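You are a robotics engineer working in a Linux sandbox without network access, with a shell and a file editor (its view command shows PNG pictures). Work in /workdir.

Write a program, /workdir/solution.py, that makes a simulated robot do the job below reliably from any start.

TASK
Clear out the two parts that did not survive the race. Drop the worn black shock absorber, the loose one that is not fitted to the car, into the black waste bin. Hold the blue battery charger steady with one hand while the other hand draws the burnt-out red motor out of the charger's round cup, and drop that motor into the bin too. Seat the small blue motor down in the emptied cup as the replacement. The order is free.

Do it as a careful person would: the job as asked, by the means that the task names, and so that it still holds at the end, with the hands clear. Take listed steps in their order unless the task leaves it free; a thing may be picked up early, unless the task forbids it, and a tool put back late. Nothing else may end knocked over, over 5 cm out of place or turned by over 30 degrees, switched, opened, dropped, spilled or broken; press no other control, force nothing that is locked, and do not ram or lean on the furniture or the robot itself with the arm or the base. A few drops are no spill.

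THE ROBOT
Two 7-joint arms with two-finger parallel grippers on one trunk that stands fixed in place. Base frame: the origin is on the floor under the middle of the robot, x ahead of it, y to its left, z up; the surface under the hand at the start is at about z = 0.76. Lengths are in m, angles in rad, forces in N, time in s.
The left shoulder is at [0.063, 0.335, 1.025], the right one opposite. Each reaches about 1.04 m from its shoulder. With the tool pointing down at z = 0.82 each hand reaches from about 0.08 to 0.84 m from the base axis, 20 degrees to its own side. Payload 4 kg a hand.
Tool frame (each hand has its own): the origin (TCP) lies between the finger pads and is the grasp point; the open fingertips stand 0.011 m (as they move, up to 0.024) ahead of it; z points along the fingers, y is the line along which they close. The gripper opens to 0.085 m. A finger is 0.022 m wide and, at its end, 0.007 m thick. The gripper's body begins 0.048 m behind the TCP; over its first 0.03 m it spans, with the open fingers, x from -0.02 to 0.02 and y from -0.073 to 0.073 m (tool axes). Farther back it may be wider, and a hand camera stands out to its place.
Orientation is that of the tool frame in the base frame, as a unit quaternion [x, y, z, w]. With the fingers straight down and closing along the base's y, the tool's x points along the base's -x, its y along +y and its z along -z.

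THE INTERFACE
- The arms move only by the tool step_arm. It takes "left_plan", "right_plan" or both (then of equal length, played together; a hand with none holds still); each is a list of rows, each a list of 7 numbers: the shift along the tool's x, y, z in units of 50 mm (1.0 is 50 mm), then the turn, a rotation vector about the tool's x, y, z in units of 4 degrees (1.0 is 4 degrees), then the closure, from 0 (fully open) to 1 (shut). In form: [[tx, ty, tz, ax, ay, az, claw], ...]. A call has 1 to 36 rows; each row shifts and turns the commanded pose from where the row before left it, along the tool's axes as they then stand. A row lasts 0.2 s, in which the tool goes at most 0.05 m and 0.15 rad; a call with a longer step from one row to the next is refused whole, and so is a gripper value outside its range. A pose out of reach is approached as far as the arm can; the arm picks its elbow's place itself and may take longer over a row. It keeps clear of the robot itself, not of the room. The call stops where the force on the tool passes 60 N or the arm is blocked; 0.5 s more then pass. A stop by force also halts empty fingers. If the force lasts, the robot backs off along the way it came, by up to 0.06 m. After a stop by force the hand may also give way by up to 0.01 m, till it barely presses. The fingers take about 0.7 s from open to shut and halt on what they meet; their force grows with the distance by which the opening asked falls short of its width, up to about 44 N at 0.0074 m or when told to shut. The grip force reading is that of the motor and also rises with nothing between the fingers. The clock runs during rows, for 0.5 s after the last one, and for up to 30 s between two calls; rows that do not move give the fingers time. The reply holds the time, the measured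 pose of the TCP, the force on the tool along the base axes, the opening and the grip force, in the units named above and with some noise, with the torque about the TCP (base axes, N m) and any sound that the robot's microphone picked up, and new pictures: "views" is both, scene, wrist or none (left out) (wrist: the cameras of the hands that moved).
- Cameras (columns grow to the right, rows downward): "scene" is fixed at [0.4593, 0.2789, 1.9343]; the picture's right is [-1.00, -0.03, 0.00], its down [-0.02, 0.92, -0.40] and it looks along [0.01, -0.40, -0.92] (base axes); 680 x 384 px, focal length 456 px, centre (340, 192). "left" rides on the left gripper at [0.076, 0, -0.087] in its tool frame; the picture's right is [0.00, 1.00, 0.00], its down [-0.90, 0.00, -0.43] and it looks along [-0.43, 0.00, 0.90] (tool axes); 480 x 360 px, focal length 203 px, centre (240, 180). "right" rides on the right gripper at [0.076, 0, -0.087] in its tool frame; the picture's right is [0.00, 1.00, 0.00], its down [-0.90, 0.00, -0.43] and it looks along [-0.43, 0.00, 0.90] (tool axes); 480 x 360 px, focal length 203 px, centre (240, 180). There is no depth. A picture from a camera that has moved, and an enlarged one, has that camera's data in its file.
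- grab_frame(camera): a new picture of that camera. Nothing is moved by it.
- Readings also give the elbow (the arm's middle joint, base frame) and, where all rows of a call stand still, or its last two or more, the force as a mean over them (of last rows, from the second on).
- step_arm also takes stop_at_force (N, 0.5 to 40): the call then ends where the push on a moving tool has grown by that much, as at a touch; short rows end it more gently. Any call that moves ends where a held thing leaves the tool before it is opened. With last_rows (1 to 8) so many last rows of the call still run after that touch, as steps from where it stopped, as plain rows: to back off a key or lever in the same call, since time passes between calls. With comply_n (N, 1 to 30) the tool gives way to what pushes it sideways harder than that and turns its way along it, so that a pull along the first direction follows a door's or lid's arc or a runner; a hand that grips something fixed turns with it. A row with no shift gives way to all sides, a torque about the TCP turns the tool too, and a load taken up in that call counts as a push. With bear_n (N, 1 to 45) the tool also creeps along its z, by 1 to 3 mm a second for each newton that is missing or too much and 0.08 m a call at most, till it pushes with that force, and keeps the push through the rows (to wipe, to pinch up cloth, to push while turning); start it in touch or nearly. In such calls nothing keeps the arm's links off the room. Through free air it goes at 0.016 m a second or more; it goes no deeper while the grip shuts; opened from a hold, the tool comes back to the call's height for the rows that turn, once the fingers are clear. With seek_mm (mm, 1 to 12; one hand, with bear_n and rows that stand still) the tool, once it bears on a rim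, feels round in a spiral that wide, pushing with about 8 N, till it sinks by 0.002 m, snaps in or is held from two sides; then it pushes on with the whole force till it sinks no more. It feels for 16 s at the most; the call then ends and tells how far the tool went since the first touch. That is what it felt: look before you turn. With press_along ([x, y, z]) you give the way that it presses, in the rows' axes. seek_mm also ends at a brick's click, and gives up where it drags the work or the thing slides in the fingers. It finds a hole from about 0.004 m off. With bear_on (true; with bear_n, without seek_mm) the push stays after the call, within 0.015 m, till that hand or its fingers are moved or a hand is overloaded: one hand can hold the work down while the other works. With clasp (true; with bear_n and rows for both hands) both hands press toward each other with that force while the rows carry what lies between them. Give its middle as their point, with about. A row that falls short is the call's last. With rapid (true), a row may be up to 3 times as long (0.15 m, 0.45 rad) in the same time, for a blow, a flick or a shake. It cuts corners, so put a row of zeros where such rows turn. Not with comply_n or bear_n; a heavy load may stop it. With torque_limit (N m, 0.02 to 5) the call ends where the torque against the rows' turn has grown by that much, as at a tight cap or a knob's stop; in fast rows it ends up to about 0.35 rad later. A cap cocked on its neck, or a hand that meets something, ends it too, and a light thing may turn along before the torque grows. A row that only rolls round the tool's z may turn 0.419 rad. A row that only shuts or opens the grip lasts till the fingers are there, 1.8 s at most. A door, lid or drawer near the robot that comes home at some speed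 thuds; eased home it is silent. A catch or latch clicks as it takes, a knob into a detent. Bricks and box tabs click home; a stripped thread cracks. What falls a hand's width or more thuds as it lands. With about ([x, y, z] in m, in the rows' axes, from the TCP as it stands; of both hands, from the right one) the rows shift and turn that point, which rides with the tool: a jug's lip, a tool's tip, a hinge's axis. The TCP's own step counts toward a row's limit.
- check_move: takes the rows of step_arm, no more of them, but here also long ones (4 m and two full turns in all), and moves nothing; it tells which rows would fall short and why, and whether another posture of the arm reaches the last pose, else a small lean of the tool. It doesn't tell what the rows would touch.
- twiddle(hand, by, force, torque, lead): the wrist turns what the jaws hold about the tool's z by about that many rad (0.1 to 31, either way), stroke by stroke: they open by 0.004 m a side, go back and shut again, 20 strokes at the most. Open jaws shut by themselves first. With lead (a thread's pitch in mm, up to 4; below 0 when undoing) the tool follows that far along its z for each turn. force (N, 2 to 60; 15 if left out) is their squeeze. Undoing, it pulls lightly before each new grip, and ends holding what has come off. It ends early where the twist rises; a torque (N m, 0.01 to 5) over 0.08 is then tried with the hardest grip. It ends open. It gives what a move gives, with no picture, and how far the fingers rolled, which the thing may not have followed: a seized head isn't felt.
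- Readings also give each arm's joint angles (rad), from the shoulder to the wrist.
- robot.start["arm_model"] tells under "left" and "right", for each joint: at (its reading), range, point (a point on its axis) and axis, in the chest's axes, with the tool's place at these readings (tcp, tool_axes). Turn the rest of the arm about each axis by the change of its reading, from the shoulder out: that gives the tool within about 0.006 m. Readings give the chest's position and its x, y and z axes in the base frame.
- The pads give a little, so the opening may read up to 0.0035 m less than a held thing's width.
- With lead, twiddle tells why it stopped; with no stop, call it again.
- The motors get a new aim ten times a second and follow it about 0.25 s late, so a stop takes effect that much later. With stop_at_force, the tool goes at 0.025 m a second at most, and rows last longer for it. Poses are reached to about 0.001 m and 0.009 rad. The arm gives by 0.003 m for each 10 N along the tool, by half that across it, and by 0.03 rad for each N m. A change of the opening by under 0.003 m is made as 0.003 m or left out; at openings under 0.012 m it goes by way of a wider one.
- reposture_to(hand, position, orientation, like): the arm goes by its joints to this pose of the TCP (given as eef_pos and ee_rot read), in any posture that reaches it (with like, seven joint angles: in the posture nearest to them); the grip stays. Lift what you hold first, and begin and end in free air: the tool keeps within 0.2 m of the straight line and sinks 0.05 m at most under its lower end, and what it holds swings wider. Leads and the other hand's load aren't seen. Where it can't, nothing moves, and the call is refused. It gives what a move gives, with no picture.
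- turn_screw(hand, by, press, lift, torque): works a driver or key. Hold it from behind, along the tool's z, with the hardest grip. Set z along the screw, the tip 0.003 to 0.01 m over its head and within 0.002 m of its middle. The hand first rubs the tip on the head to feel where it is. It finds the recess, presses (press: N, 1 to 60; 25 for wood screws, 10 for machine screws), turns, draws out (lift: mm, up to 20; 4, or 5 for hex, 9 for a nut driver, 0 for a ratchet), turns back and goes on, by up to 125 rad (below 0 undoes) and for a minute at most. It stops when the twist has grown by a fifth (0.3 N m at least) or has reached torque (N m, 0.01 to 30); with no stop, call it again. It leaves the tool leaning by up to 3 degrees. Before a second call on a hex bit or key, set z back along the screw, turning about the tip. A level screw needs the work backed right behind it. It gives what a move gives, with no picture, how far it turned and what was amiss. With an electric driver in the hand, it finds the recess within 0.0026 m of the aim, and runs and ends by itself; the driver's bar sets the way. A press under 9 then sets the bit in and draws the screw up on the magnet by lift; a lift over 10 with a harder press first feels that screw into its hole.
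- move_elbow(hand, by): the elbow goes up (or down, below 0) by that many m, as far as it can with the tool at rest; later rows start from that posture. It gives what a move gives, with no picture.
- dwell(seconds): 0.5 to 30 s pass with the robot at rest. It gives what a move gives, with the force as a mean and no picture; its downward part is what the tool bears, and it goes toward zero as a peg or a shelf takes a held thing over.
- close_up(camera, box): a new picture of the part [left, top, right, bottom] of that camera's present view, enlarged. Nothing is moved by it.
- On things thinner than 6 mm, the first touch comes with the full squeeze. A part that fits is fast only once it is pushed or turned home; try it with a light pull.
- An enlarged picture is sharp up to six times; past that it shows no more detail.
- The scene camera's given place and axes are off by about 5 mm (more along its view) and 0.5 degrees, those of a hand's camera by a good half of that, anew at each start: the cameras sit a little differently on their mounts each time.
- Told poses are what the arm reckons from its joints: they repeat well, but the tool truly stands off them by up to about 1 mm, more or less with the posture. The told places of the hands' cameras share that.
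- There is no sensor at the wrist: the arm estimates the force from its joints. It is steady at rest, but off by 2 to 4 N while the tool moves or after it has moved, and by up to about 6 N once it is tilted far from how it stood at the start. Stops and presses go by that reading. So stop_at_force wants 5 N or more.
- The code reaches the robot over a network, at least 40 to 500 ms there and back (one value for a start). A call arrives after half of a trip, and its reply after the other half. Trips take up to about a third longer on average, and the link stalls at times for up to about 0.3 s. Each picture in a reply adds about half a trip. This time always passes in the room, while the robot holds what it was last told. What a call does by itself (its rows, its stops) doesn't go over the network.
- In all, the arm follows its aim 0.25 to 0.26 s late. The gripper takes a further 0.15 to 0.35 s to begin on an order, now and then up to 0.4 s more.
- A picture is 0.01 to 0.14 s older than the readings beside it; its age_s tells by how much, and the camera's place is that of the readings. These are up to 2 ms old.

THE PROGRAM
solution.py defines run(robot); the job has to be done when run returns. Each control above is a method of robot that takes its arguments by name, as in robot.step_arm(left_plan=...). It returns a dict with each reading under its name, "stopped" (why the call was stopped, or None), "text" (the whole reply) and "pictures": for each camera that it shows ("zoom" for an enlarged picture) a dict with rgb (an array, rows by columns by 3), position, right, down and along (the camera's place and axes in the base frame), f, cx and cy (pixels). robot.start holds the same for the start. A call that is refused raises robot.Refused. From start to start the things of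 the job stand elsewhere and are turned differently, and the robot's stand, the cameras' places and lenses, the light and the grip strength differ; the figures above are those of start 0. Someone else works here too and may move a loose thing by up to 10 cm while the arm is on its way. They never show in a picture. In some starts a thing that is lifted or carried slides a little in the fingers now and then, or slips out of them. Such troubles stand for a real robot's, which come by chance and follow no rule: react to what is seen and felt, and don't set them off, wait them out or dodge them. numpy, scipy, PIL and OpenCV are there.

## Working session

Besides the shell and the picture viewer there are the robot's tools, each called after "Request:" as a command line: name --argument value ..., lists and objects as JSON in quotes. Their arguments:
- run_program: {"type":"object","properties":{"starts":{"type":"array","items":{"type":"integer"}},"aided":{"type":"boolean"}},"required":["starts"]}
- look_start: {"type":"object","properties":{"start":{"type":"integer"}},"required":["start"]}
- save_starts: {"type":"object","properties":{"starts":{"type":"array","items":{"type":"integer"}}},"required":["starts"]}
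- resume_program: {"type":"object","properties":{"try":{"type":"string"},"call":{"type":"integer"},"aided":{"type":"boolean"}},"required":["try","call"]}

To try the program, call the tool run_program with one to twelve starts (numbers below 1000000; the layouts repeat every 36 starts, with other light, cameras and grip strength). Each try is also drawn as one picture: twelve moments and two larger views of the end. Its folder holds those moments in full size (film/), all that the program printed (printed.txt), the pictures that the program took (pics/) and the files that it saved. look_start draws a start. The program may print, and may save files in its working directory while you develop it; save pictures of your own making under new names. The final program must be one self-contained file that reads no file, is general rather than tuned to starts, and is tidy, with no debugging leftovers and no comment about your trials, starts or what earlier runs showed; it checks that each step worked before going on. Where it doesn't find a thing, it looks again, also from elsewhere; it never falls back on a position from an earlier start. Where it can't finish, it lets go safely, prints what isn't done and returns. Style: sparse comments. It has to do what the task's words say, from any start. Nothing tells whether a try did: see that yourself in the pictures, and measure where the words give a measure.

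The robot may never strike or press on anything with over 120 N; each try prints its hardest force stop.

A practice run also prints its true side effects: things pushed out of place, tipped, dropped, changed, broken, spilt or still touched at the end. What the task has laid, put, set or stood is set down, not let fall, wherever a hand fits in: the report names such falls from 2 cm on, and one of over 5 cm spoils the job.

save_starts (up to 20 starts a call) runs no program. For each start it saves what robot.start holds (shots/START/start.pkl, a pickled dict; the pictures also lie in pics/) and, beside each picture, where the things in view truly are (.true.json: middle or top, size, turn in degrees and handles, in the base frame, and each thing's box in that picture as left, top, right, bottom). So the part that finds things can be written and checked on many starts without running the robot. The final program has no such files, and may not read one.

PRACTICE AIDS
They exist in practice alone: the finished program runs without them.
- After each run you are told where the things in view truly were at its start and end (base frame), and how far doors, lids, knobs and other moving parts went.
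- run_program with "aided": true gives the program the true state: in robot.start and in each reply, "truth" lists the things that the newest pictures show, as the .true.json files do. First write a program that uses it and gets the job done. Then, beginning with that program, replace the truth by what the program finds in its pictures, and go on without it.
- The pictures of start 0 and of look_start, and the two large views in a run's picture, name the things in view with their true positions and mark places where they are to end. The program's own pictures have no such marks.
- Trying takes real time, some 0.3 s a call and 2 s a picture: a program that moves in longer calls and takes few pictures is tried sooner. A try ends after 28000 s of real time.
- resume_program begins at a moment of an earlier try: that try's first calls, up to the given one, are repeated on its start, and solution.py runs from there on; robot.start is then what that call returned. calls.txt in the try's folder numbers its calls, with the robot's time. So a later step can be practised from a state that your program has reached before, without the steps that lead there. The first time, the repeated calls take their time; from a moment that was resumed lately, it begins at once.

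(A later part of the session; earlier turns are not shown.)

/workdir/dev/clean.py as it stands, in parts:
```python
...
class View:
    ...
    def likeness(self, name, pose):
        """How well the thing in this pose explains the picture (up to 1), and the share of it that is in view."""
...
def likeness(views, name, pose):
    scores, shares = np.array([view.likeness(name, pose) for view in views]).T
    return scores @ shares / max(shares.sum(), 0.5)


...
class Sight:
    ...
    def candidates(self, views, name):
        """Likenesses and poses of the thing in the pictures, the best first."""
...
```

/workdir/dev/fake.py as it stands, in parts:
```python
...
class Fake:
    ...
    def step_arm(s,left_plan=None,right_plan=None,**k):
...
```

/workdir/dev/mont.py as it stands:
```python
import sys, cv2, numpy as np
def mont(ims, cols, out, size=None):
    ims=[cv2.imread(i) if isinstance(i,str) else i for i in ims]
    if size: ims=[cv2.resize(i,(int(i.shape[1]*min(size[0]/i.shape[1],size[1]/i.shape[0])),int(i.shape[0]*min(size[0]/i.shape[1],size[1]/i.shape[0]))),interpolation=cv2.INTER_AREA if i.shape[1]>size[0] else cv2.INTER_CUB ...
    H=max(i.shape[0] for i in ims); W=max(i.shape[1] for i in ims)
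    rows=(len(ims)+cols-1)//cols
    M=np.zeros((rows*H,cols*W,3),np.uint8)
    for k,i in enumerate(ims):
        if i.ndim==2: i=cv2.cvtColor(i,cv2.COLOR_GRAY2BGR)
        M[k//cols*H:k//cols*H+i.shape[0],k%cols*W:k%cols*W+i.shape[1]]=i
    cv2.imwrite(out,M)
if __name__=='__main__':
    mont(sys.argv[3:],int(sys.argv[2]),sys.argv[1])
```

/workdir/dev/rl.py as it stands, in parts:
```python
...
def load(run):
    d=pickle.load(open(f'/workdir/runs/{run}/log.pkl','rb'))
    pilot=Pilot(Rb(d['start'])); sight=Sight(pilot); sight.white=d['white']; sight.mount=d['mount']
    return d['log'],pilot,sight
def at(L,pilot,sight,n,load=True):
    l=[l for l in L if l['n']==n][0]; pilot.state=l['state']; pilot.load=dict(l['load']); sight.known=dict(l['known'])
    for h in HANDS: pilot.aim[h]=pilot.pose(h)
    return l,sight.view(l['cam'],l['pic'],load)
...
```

```bash
cd /workdir && for s in 11 13; do echo "=== $s"; cut -c1-170 runs/011_start$s/dbg.txt | grep -v "come_to\|carry\|lower_into_bin"; done
```

```text
=== 11
orient  t=0
 -> bench [0.940 0.080 0.760] 0 [0.395 -0.215 0.760] yaw0 err[2.0 -1.0] true yaw35 tilt0 [0.595 0.120 0.800] yaw-49 err[2.0 4.0] true yaw-50 tilt0
search blue t=0
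 look_down_on [0.890 0.030 0.793] t=0
  -> left
 = blue pic5 [0.860 0.192 0.800] ax[0.00 0.00 1.00] err[0.2 -1.6 0.0] true yaw-19 tilt0
 = shock pic5 [0.883 -0.077 0.781] ax[-0.11 -0.99 0.00] err[-1.3 0.7 0.0] true yaw-90 tilt0
= red pic5 [0.615 0.064 0.829] ax[0.00 0.00 1.00] err[3.9 4.2 0.0] true yaw-50 tilt0
discard shock t=10
 pick_up shock t=10
  close_in shock t=10
   = shock pic7 [0.968 -0.446 0.768] ax[0.52 -0.85 0.00] err[83.9 -368.1 -13.0] true yaw-90 tilt0
   !! NoWay no hand can get at the shock absorber
  close_in shock t=18
   !! NoWay no hand can get at the shock absorber
discard red t=18
 draw_red  t=18
  close_in charger t=18
   = charger pic9 [0.591 0.115 0.800] yaw-50 err[-1.5 -1.3] true yaw-50 tilt0
   lumps 11 [0.554 0.292] [0.570 0.316] cords 50
  pinch l [0.575 0.197 0.827] az-140 t5v w22 m6.4 t=38
   -> width 0.0038
  close_in red t=44
   = red pic11 [0.612 0.060 0.827] ax[0.00 0.00 1.00] err[0.6 -0.1 -2.0] true yaw-50 tilt0
   lumps 11 [0.554 0.292] [0.570 0.316] cords 59
  pinch r [0.614 0.057 0.849] az130 t20 w60 m1.6 t=53
   -> width 0.0355
 throw_away  t=64
   -> [0.395 -0.215 1.100] tilt 0
  = bin pic13 [0.390 -0.217 0.760] yaw0 err[-3.0 -3.0] true yaw35 tilt0
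  lumps 11 [0.554 0.292] [0.570 0.316] cords 47
   -> [0.410 -0.227 0.850]
seat_blue  t=81
 pick_up blue t=81
  close_in blue t=81
   = blue pic15 [0.860 0.194 0.800] ax[0.00 0.00 1.00] err[0.0 -0.3 0.0] true yaw-19 tilt0
   lumps 11 [0.554 0.292] [0.570 0.316] cords 53
  pinch l [0.857 0.194 0.822] az0 t20 w60 m2.6 t=98
   -> width 0.0355
 hover  t=106
   -> [0.606 0.058 0.911] tilt 20
 lower_into_cup  t=110
  in_hand  t=110
   -> pic17 moved [-0.8 -0.5 2.8] [0.610 0.058 0.887] ax[-0.00 0.00 1.00] err[-0.4 0.3 -1.4] true yaw-19 tilt0
  = charger pic18 [0.592 0.117 0.800] yaw-50 err[-0.6 1.4] true yaw-50 tilt0
  # step_arm 114.0 ["stopped in row 5 (left hand): the force on the tool changed by as much as was asked; the commanded pose now lies on the row's line, as far along as t
  -> True base [0.6107 0.0604 0.7997] F[0.8 1.0 -0.3]
 = blue pic18 [0.611 0.060 0.827] ax[0.00 -0.00 1.00] err[0.7 2.4 -61.3] true yaw-19 tilt0
 = charger pic20 [0.593 0.117 0.800] yaw-50 err[0.3 0.9] true yaw-50 tilt0
 = blue pic21 [0.611 0.061 0.827] ax[0.00 0.00 1.00] err[-0.0 0.9 -2.0] true yaw-19 tilt0
discard shock t=117
 pick_up shock t=117
  close_in shock t=117
   !! NoWay no hand can get at the shock absorber
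  close_in shock t=117
   !! NoWay no hand can get at the shock absorber
discard shock t=117
 pick_up shock t=117
  close_in shock t=117
   !! NoWay no hand can get at the shock absorber
  close_in shock t=117
   !! NoWay no hand can get at the shock absorber
discard shock t=117
 pick_up shock t=117
  close_in shock t=117
   !! NoWay no hand can get at the shock absorber
  close_in shock t=117
   !! NoWay no hand can get at the shock absorber
park left t=117
park right t=122
end t 124.9 cpu 34
=== 13
orient  t=0
 -> bench [0.892 0.028 0.760] 0 [0.330 -0.320 0.760] yaw0 err[1.0 -12.0] true yaw93 tilt0 [0.597 0.057 0.800] yaw-123 err[2.0 -2.0] true yaw-124 tilt0
search blue t=0
 look_down_on [0.842 -0.022 0.793] t=0
  -> left
 = blue pic5 [0.629 -0.330 0.783] ax[-0.57 -0.82 0.00] err[82.9 -355.7 -46.0] true yaw-124 tilt0
 = shock pic5 [0.834 -0.124 0.781] ax[-0.08 -1.00 0.00] err[-0.3 3.6 0.0] true yaw-90 tilt0
= red pic5 [0.549 0.023 0.829] ax[0.00 0.00 1.00] err[2.7 -3.3 0.0] true yaw-124 tilt0
discard shock t=10
 pick_up shock t=10
  close_in shock t=10
   = shock pic7 [0.834 -0.128 0.781] ax[-0.15 -0.99 0.00] err[-0.1 0.4 0.0] true yaw-90 tilt0
  pinch l [0.828 -0.116 0.799] az-68 t50 w36 m-1.0 t=22
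   -> width 0.0163
 throw_away  t=29
   park right t=29
   -> [0.330 -0.320 1.100] tilt 30
  = bin pic9 [0.324 -0.306 0.760] yaw0 err[-5.0 2.0] true yaw93 tilt0
   -> [0.344 -0.326 0.950]
  # step_arm 43.7 ['heard: thud']
discard red t=48
 draw_red  t=48
  close_in charger t=48
   = charger pic11 [0.592 0.060 0.800] yaw-124 err[-3.3 0.9] true yaw-124 tilt0
  pinch l [0.666 0.098 0.827] az146 t5v w22 m6.1 t=60
   -> width 0.0038
  close_in red t=66
   = red pic13 [0.545 0.026 0.827] ax[0.00 0.00 1.00] err[-0.6 -0.3 -2.0] true yaw-124 tilt0
  pinch r [0.545 0.022 0.849] az90 t20 w60 m1.6 t=74
   -> width 0.0352
 throw_away  t=84
   -> [0.324 -0.306 1.100] tilt 0
  = bin pic15 [0.328 -0.311 0.760] yaw0 err[-1.0 -3.0] true yaw93 tilt0
   -> [0.328 -0.331 0.850]
seat_blue  t=100
 pick_up blue t=100
  close_in blue t=100
   !! NoWay no hand can get at the blue motor
  close_in blue t=100
   !! NoWay no hand can get at the blue motor
seat_blue  t=100
 pick_up blue t=100
  close_in blue t=100
   !! NoWay no hand can get at the blue motor
  close_in blue t=100
   !! NoWay no hand can get at the blue motor
seat_blue  t=100
 pick_up blue t=100
  close_in blue t=100
   !! NoWay no hand can get at the blue motor
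  close_in blue t=100
   !! NoWay no hand can get at the blue motor
seat_blue  t=100
 pick_up blue t=100
  close_in blue t=100
   !! NoWay no hand can get at the blue motor
  close_in blue t=100
   !! NoWay no hand can get at the blue motor
park left t=100
park right t=129
end t 131.5 cpu 48
```

```bash
cd /workdir && python dev/rl.py 011_start11 6 7 011_start13 4 5 011_start4 16 17 18 19 21
```

```text
(no output)
```

View /workdir/v/rl.png

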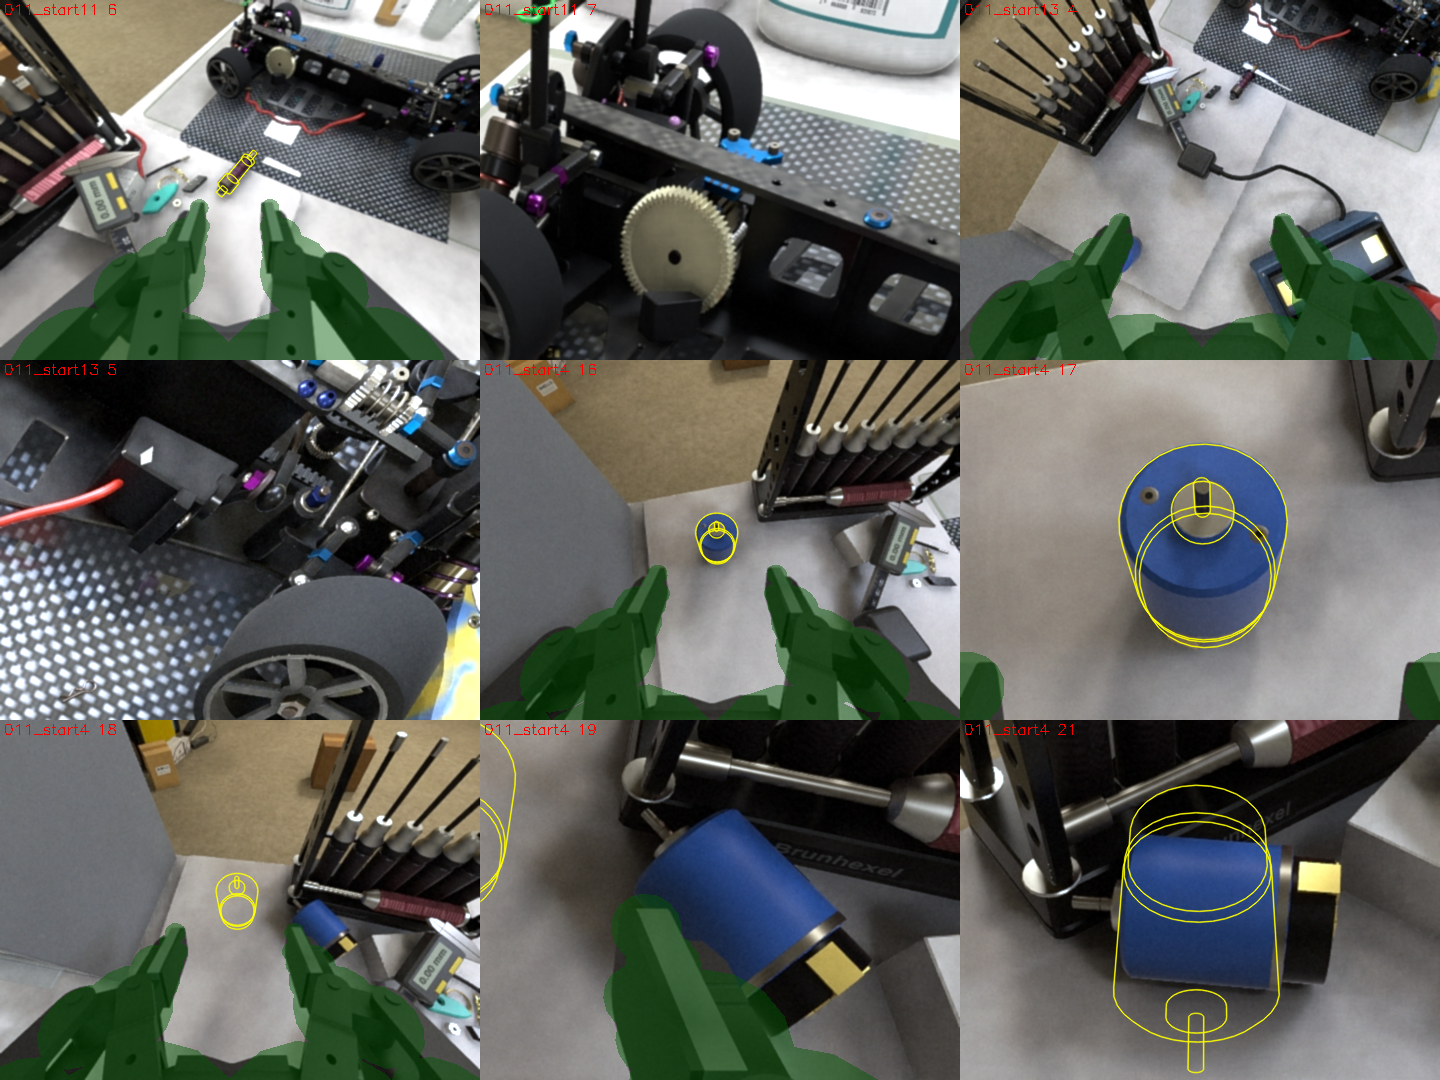

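```bash
cd /workdir && ls runs/011_start4 runs/011_start4/film; sed -n 50,66p runs/011_start4/calls.txt | cut -c1-260; grep -n "LOST\|MOVED\|left the\|TROUBLE" runs/009_start4/dbg.txt | cut -c1-200
cat > dev/q1.py <<'EOF'
import sys; sys.path.insert(0,'/workdir/dev')
exec(open('/workdir/dev/rl.py').read().split("if __name__")[0])
for run,n,name in (('011_start11',6,'shock'),('011_start13',4,'blue'),('011_start4',18,'blue'),('011_start4',20,'blue')):
    L,pilot,sight=load(run); l,v=at(L,pilot,sight,n)
    print(run,[(round(s,2),p[0].round(3),p[1][:,2].round(2),np.round(v.likeness(name,p),2)) for s,p in sight.candidates([v],name)[:4]])
    l,z=at(L,pilot,sight,n+1)
    print('   zoom',[(round(s,2),p[0].round(3),p[1][:,2].round(2),np.round(z.likeness(name,p),2)) for s,p in sight.candidates([z],name)[:3]])
EOF
python dev/q1.py
```

```text
runs/011_start4:
calls.txt
dbg.txt
film
film.png
log.pkl
pics
printed.txt
solution.py

runs/011_start4/film:
00_0s.png
01_11s.png
02_29s.png
03_40s.png
04_52s.png
05_65s.png
06_83s.png
07_98s.png
08_113s.png
09_125s.png
10_144s.png
11_163s.png
50 103.1 s step_arm
51 104.1 s step_arm
52 106.9 s step_arm
53 108.6 s step_arm
54 112.7 s step_arm
55 115.7 s reposture_to
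56 117.6 s reposture_to
57 118.4 s step_arm
58 118.5 s grab_frame
59 118.9 s close_up
60 121.9 s step_arm
61 125.5 s step_arm
62 126.3 s step_arm
63 128.0 s step_arm
64 134.1 s reposture_to
65 134.9 s step_arm
66 135.1 s grab_frame
6:   MOVED bin [ 0.354 -0.206] -> [0.331, -0.192, 0.895] 100.0 0 t 53.3 [array([0.42 , 0.464, 1.2  ]), array([ 0.354, -0.206,  1.096])]
10:   # step_arm 85.8 ['stopped in row 14 (left hand): the held thing left the tool; the commanded pose is now the measured one']
11:   LOST blue [0.7346 0.0144 0.8981] 88.5
12:   MOVED blue [0.7346 0.0144] -> [0.781, 0.091, 0.778] -176.0 90 t 88.5 [array([0.735, 0.015, 0.898]), array([ 0.443, -0.335,  1.2  ])]
13:seat_blue TROUBLE the blue motor slipped out of the fingers 88.5
14:seat_blue TROUBLE no hand can get at the blue motor 88.5
15:seat_blue TROUBLE no hand can get at the blue motor 88.5
011_start11 [(np.float64(0.92), array([ 0.969, -0.446,  0.768]), array([ 0.6, -0.8,  0. ]), array([0.92, 1.  ])), (np.float64(0.85), array([ 0.793, -0.359,  0.768]), array([-0.08, -1.  ,  0.  ]), array([0.85, 1.  ])), (np.float64(0.81), array([ 0.964, -0.37 ,  0.768]), array([ 0.24, -0.97,  0.  ]), array([0.81, 1.  ])), (np.float64(0.81), array([ 0.993, -0.377,  0.768]), array([ 0.42, -0.91,  0.  ]), array([0.81, 1.  ]))]
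   zoom [(np.float64(0.77), array([ 0.969, -0.448,  0.768]), array([ 0.57, -0.82,  0.  ]), array([0.77, 1.  ]))]
011_start13 [(np.float64(0.59), array([ 0.642, -0.313,  0.778]), array([-0.59, -0.81,  0.  ]), array([0.95, 0.5 ])), (np.float64(0.59), array([ 0.647, -0.324,  0.778]), array([-0.59, -0.8 ,  0.  ]), array([0.93, 0.51])), (np.float64(0.1), array([0.855, 0.148, 0.774]), array([0., 0., 1.]), array([0.74, 0.24]))]
   zoom [(np.float64(0.46), array([ 0.64 , -0.31 ,  0.778]), array([-0.56, -0.83,  0.  ]), array([0.73, 0.51])), (np.float64(0.45), array([ 0.64 , -0.312,  0.778]), array([-0.5 , -0.87,  0.  ]), array([0.72, 0.51])), (np.float64(0.43), array([ 0.718, -0.318,  0.778]), array([-0.15, -0.99,  0.  ]), array([0.73, 0.49]))]
011_start4 [(np.float64(0.82), array([1.005, 0.078, 0.791]), array([-0.84,  0.54,  0.  ]), array([0.92, 0.72]))]
   zoom [(np.float64(0.81), array([1.003, 0.078, 0.791]), array([-0.82,  0.57,  0.  ]), array([0.9 , 0.72]))]
011_start4 [(np.float64(0.83), array([1.007, 0.111, 0.791]), array([-0.7 , -0.71,  0.  ]), array([0.83, 1.  ]))]
   zoom [(np.float64(0.82), array([1.006, 0.111, 0.791]), array([-0.7 , -0.71,  0.  ]), array([0.82, 1.  ]))]
```

```bash
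cd /workdir && python - <<'EOF'
import cv2,numpy as np
ims=[cv2.imread(f'runs/011_start4/film/{n}.png') for n in ('08_113s','09_125s','10_144s')]
print(ims[0].shape)
cv2.imwrite('v/a.png',np.hstack([cv2.resize(i[190:384,40:300],None,fx=2,fy=2,interpolation=cv2.INTER_CUBIC) for i in ims]))
EOF
cat runs/011_start4/printed.txt | head -20; sed -n 1,3p runs/011_start4/calls.txt; ls runs/011_start4/pics | head -5
```

```text
(400, 640, 3)
Not done: the blue motor is not in the cup (no hand can get at the blue motor).
1 0.1 s grab_frame
2 0.4 s grab_frame
3 0.9 s grab_frame
000_left.json
000_left.png
000_right.json
000_right.png
000_scene.json
```

View /workdir/v/a.png

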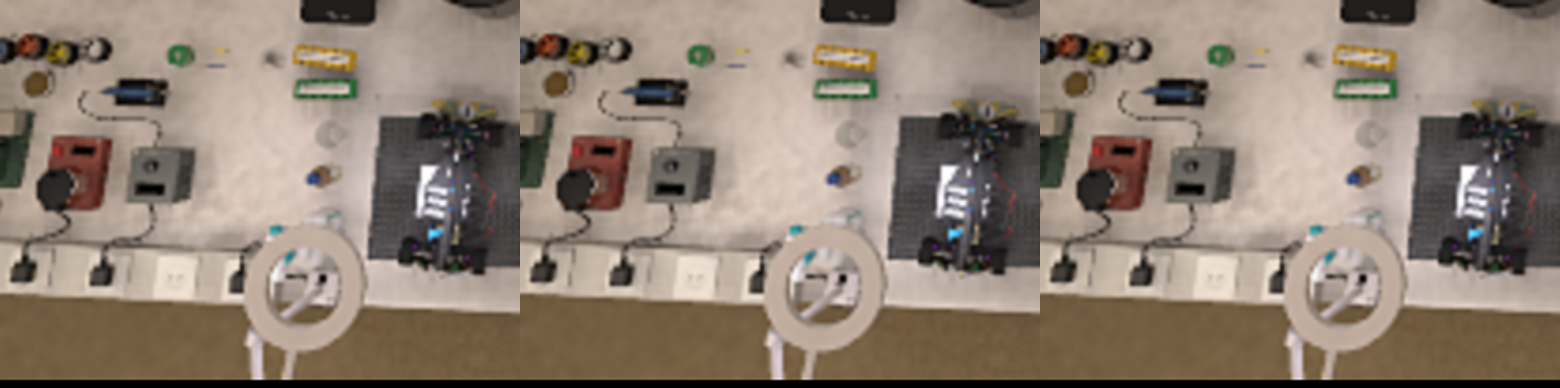

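```bash
cd /workdir && python - <<'EOF'
import cv2,numpy as np
ims=[cv2.imread(f'runs/011_start4/film/{n}.png') for n in ('08_113s','09_125s','10_144s')]
cv2.imwrite('v/a.png',np.hstack([cv2.resize(i[100:390,380:640],None,fx=2,fy=2,interpolation=cv2.INTER_CUBIC) for i in ims]))
EOF
```

```text
(no output)
```

View /workdir/v/a.png

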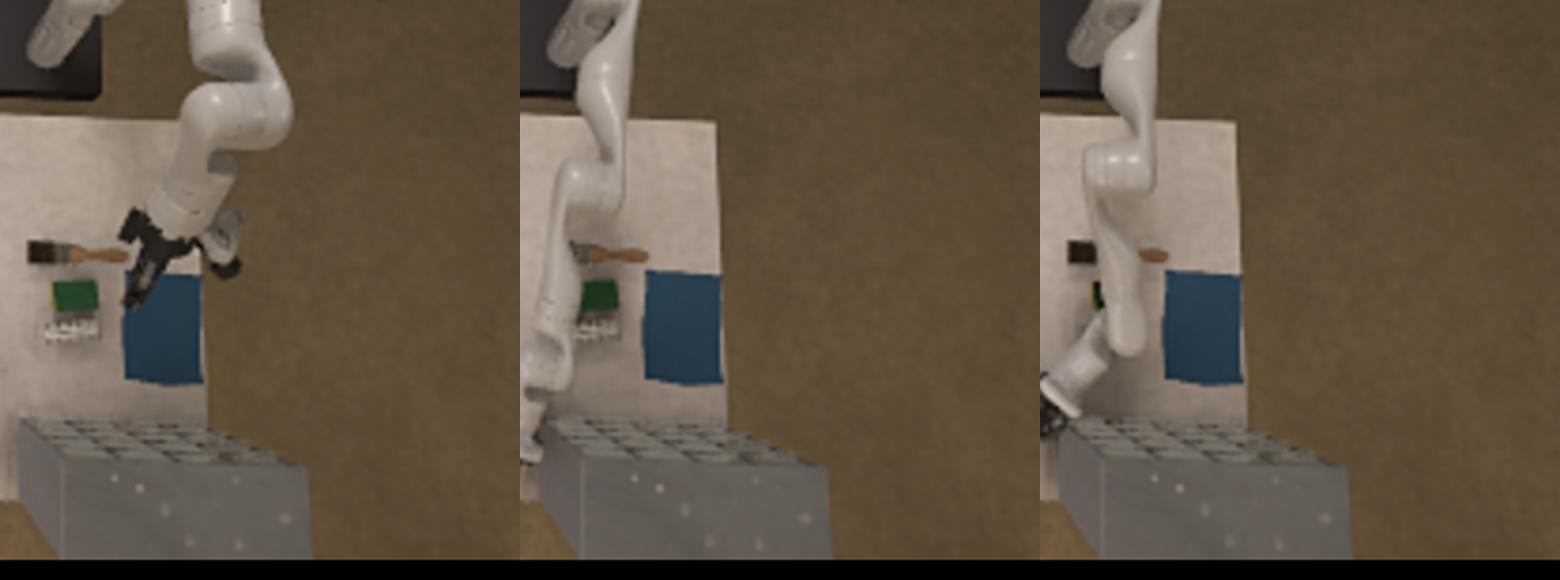

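```bash
cd /workdir && cat dev/clean.py > solution.py && cat >> solution.py <<'EOF'

def run(robot):
    robot.start.setdefault("arm_model", None)
    st = robot.start
    print(list(st.keys()))
    print(st["left_eef_pos"], st["left_ee_rot"], st["left_joint angles"], st["left_width"])
    for k in range(5):
        r = robot.step_arm(left_plan=[[0, 0, 0.3, 0, 0, 0, 1 - 0.06 / 0.085]], stop_at_force=9, views="wrist")
        m = [t["centre"] + [t["tilt"]] for t in r["truth"] if t["name"] == "electric motor"]
        print(r["t"], r["left_eef_pos"], np.round(r["left_ee_rot"], 3), r["left_joint angles"], r["stopped"], m)
EOF
```

```text
(no output)
```

Request:
resume_program --try "011_start4" --call 60 --aided true

```text
start 4: the program ran to its end; ended at 129 s after 5 calls; force stops 0; side effects: none; picture: runs/012_start4/film.png
truly, at the start (base frame, m): shock absorber middle [0.884, -0.078, 0.781], turned -90.0 degrees; waste bin middle [0.354, -0.206, 0.895], turned 104.0 degrees; battery charger middle [0.685, 0.027, 0.79], turned 9.0 degrees; electric motor middle [0.743, 0.014, 0.829], turned 9.0 degrees; electric motor middle [0.99, 0.169, 0.8], turned -31.0 degrees; charger motor cup top [0.743, 0.014, 0.802], turned 9.0 degrees
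truly, at the end (base frame, m): shock absorber middle [0.326, -0.21, 0.772], turned 92.0 degrees; waste bin middle [0.354, -0.208, 0.895], turned 105.0 degrees; battery charger middle [0.685, 0.027, 0.79], turned 9.0 degrees; electric motor middle [0.35, -0.274, 0.793], turned 17.0 degrees; electric motor middle [0.965, 0.103, 0.791], turned -48.0 degrees; charger motor cup top [0.743, 0.014, 0.802], turned 9.0 degrees; motor shaft middle [0.97, 0.108, 0.791], turned to 3.0 degrees (shut 0.0, open 360.0); hex driver middle [1.037, 0.089, 0.849], turned -95.0 degrees; hex driver middle [1.035, 0.069, 0.849], turned -95.0 degrees; plastic pit board middle [0.94, 0.077, 0.767], turned -90.0 degrees; hex driver middle [1.033, 0.048, 0.849], turned -95.0 degrees; tool stand middle [1.031, 0.03, 0.861], turned -90.0 degrees; hex driver middle [1.032, 0.028, 0.849], turned -95.0 degrees; lower bearings drawer middle [0.98, 0.319, 0.789], slid to 0.0 (shut 0.0, open 0.125); upper bearings drawer middle [0.98, 0.319, 0.862], slid to 0.0 (shut 0.0, open 0.125); charger plug middle [0.882, 0.048, 0.795], turned -88.0 degrees
truly, parts that move: front right car wheel turns from 0 (shut) to 360 (open) degrees: -0 at the start, -0 to -0 on the way, -0 at the end; rear right car wheel turns from 0 (shut) to 360 (open) degrees: -0 at the start, -0 to -0 on the way, -0 at the end; spur gear turns from 0 (shut) to 360 (open) degrees: -0 at the start, -0 to -0 on the way, -0 at the end; rear suspension arm turns from 0 (shut) to 6 (open) degrees: -0 at the start, -0 to -0 on the way, -0 at the end; charger mode dial turns from 0 (shut) to 120 (open) degrees: 0 at the start, 0 to 0 on the way, 0 at the end; front suspension arm turns from 0 (shut) to 6 (open) degrees: -0 at the start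, -0 to -0 on the way, -0 at the end; upper washers drawer slides from 0 (shut) to 125 (open) mm: 0 at the start, 0 to 0 on the way, 0 at the end; upper wheel nuts drawer slides from 0 (shut) to 125 (open) mm: 0 at the start, 0 to 0 on the way, 0 at the end
['stopped', 'text', 't', 'left_eef_pos', 'left_ee_rot', 'left_force', 'left_ft_torque', 'left_width', 'left_finger_force', 'left_joint angles', 'left_elbow', 'right_eef_pos', 'right_ee_rot', 'right_force', 'right_ft_torque', 'right_width', 'right_finger_force', 'right_joint angles', 'right_elbow', "left joints allow a turn about the tool's z of", 'chest position', 'chest axes', 'truth', 'pictures', 'arm_model']
[0.9306, 0.1787, 0.8724] [0.921, -0.081, 0.38, 0.033] [0.173, 1.103, 0.01, 0.869, -0.03, 0.386, 0.026] 0.0599
123.1 [0.9411, 0.1772, 0.8627] [ 0.92  -0.081  0.381  0.033] [0.173, 1.147, 0.012, 0.803, -0.03, 0.408, 0.026] None [[0.35, -0.274, 0.793, 52], [0.958, 0.121, 0.8, 0]]
124.4 [0.951, 0.1755, 0.8507] [ 0.921 -0.081  0.38   0.033] [0.173, 1.194, 0.014, 0.733, -0.031, 0.431, 0.024] None [[0.35, -0.274, 0.793, 52], [0.958, 0.121, 0.8, 0]]
125.8 [0.9616, 0.1734, 0.8404] [ 0.921 -0.081  0.38   0.033] [0.173, 1.244, 0.016, 0.649, -0.033, 0.464, 0.024] None [[0.35, -0.274, 0.793, 52], [0.958, 0.12, 0.801, 3]]
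127.2 [0.9731, 0.172, 0.837] [ 0.919 -0.081  0.384  0.036] [0.169, 1.292, 0.012, 0.559, -0.035, 0.501, 0.026] None [[0.35, -0.274, 0.793, 52], [0.962, 0.119, 0.801, 5]]
128.5 [0.9802, 0.1689, 0.8117] [ 0.922 -0.081  0.377  0.034] [0.175, 1.37, 0.019, 0.445, -0.037, 0.55, 0.021] None [[0.35, -0.274, 0.793, 52], [0.965, 0.103, 0.791, 90]]
```

```bash
cd /workdir && python dev/rl.py 011_start3 25 26 31 36 41 29; tail -12 runs/011_start3/calls.txt; python - <<'EOF'
import cv2,glob,numpy as np
f=sorted(glob.glob('/workdir/runs/011_start3/film/*.png')); print(f[-3:])
a=cv2.imread('/workdir/v/rl.png'); b=np.hstack([cv2.resize(cv2.imread(x),(720,406)) for x in f[-2:]])
cv2.imwrite('/workdir/v/rl.png',np.vstack([a,b]))
EOF
```

```text
133 293.8 s reposture_to
134 295.8 s reposture_to
135 295.9 s grab_frame
136 296.1 s close_up
137 303.8 s step_arm
138 307.1 s step_arm
139 308.3 s step_arm
140 309.9 s step_arm
141 317.1 s step_arm
142 319.8 s reposture_to
143 322.5 s reposture_to
144 339.4 s reposture_to
['/workdir/runs/011_start3/film/09_246s.png', '/workdir/runs/011_start3/film/10_284s.png', '/workdir/runs/011_start3/film/11_339s.png']
```

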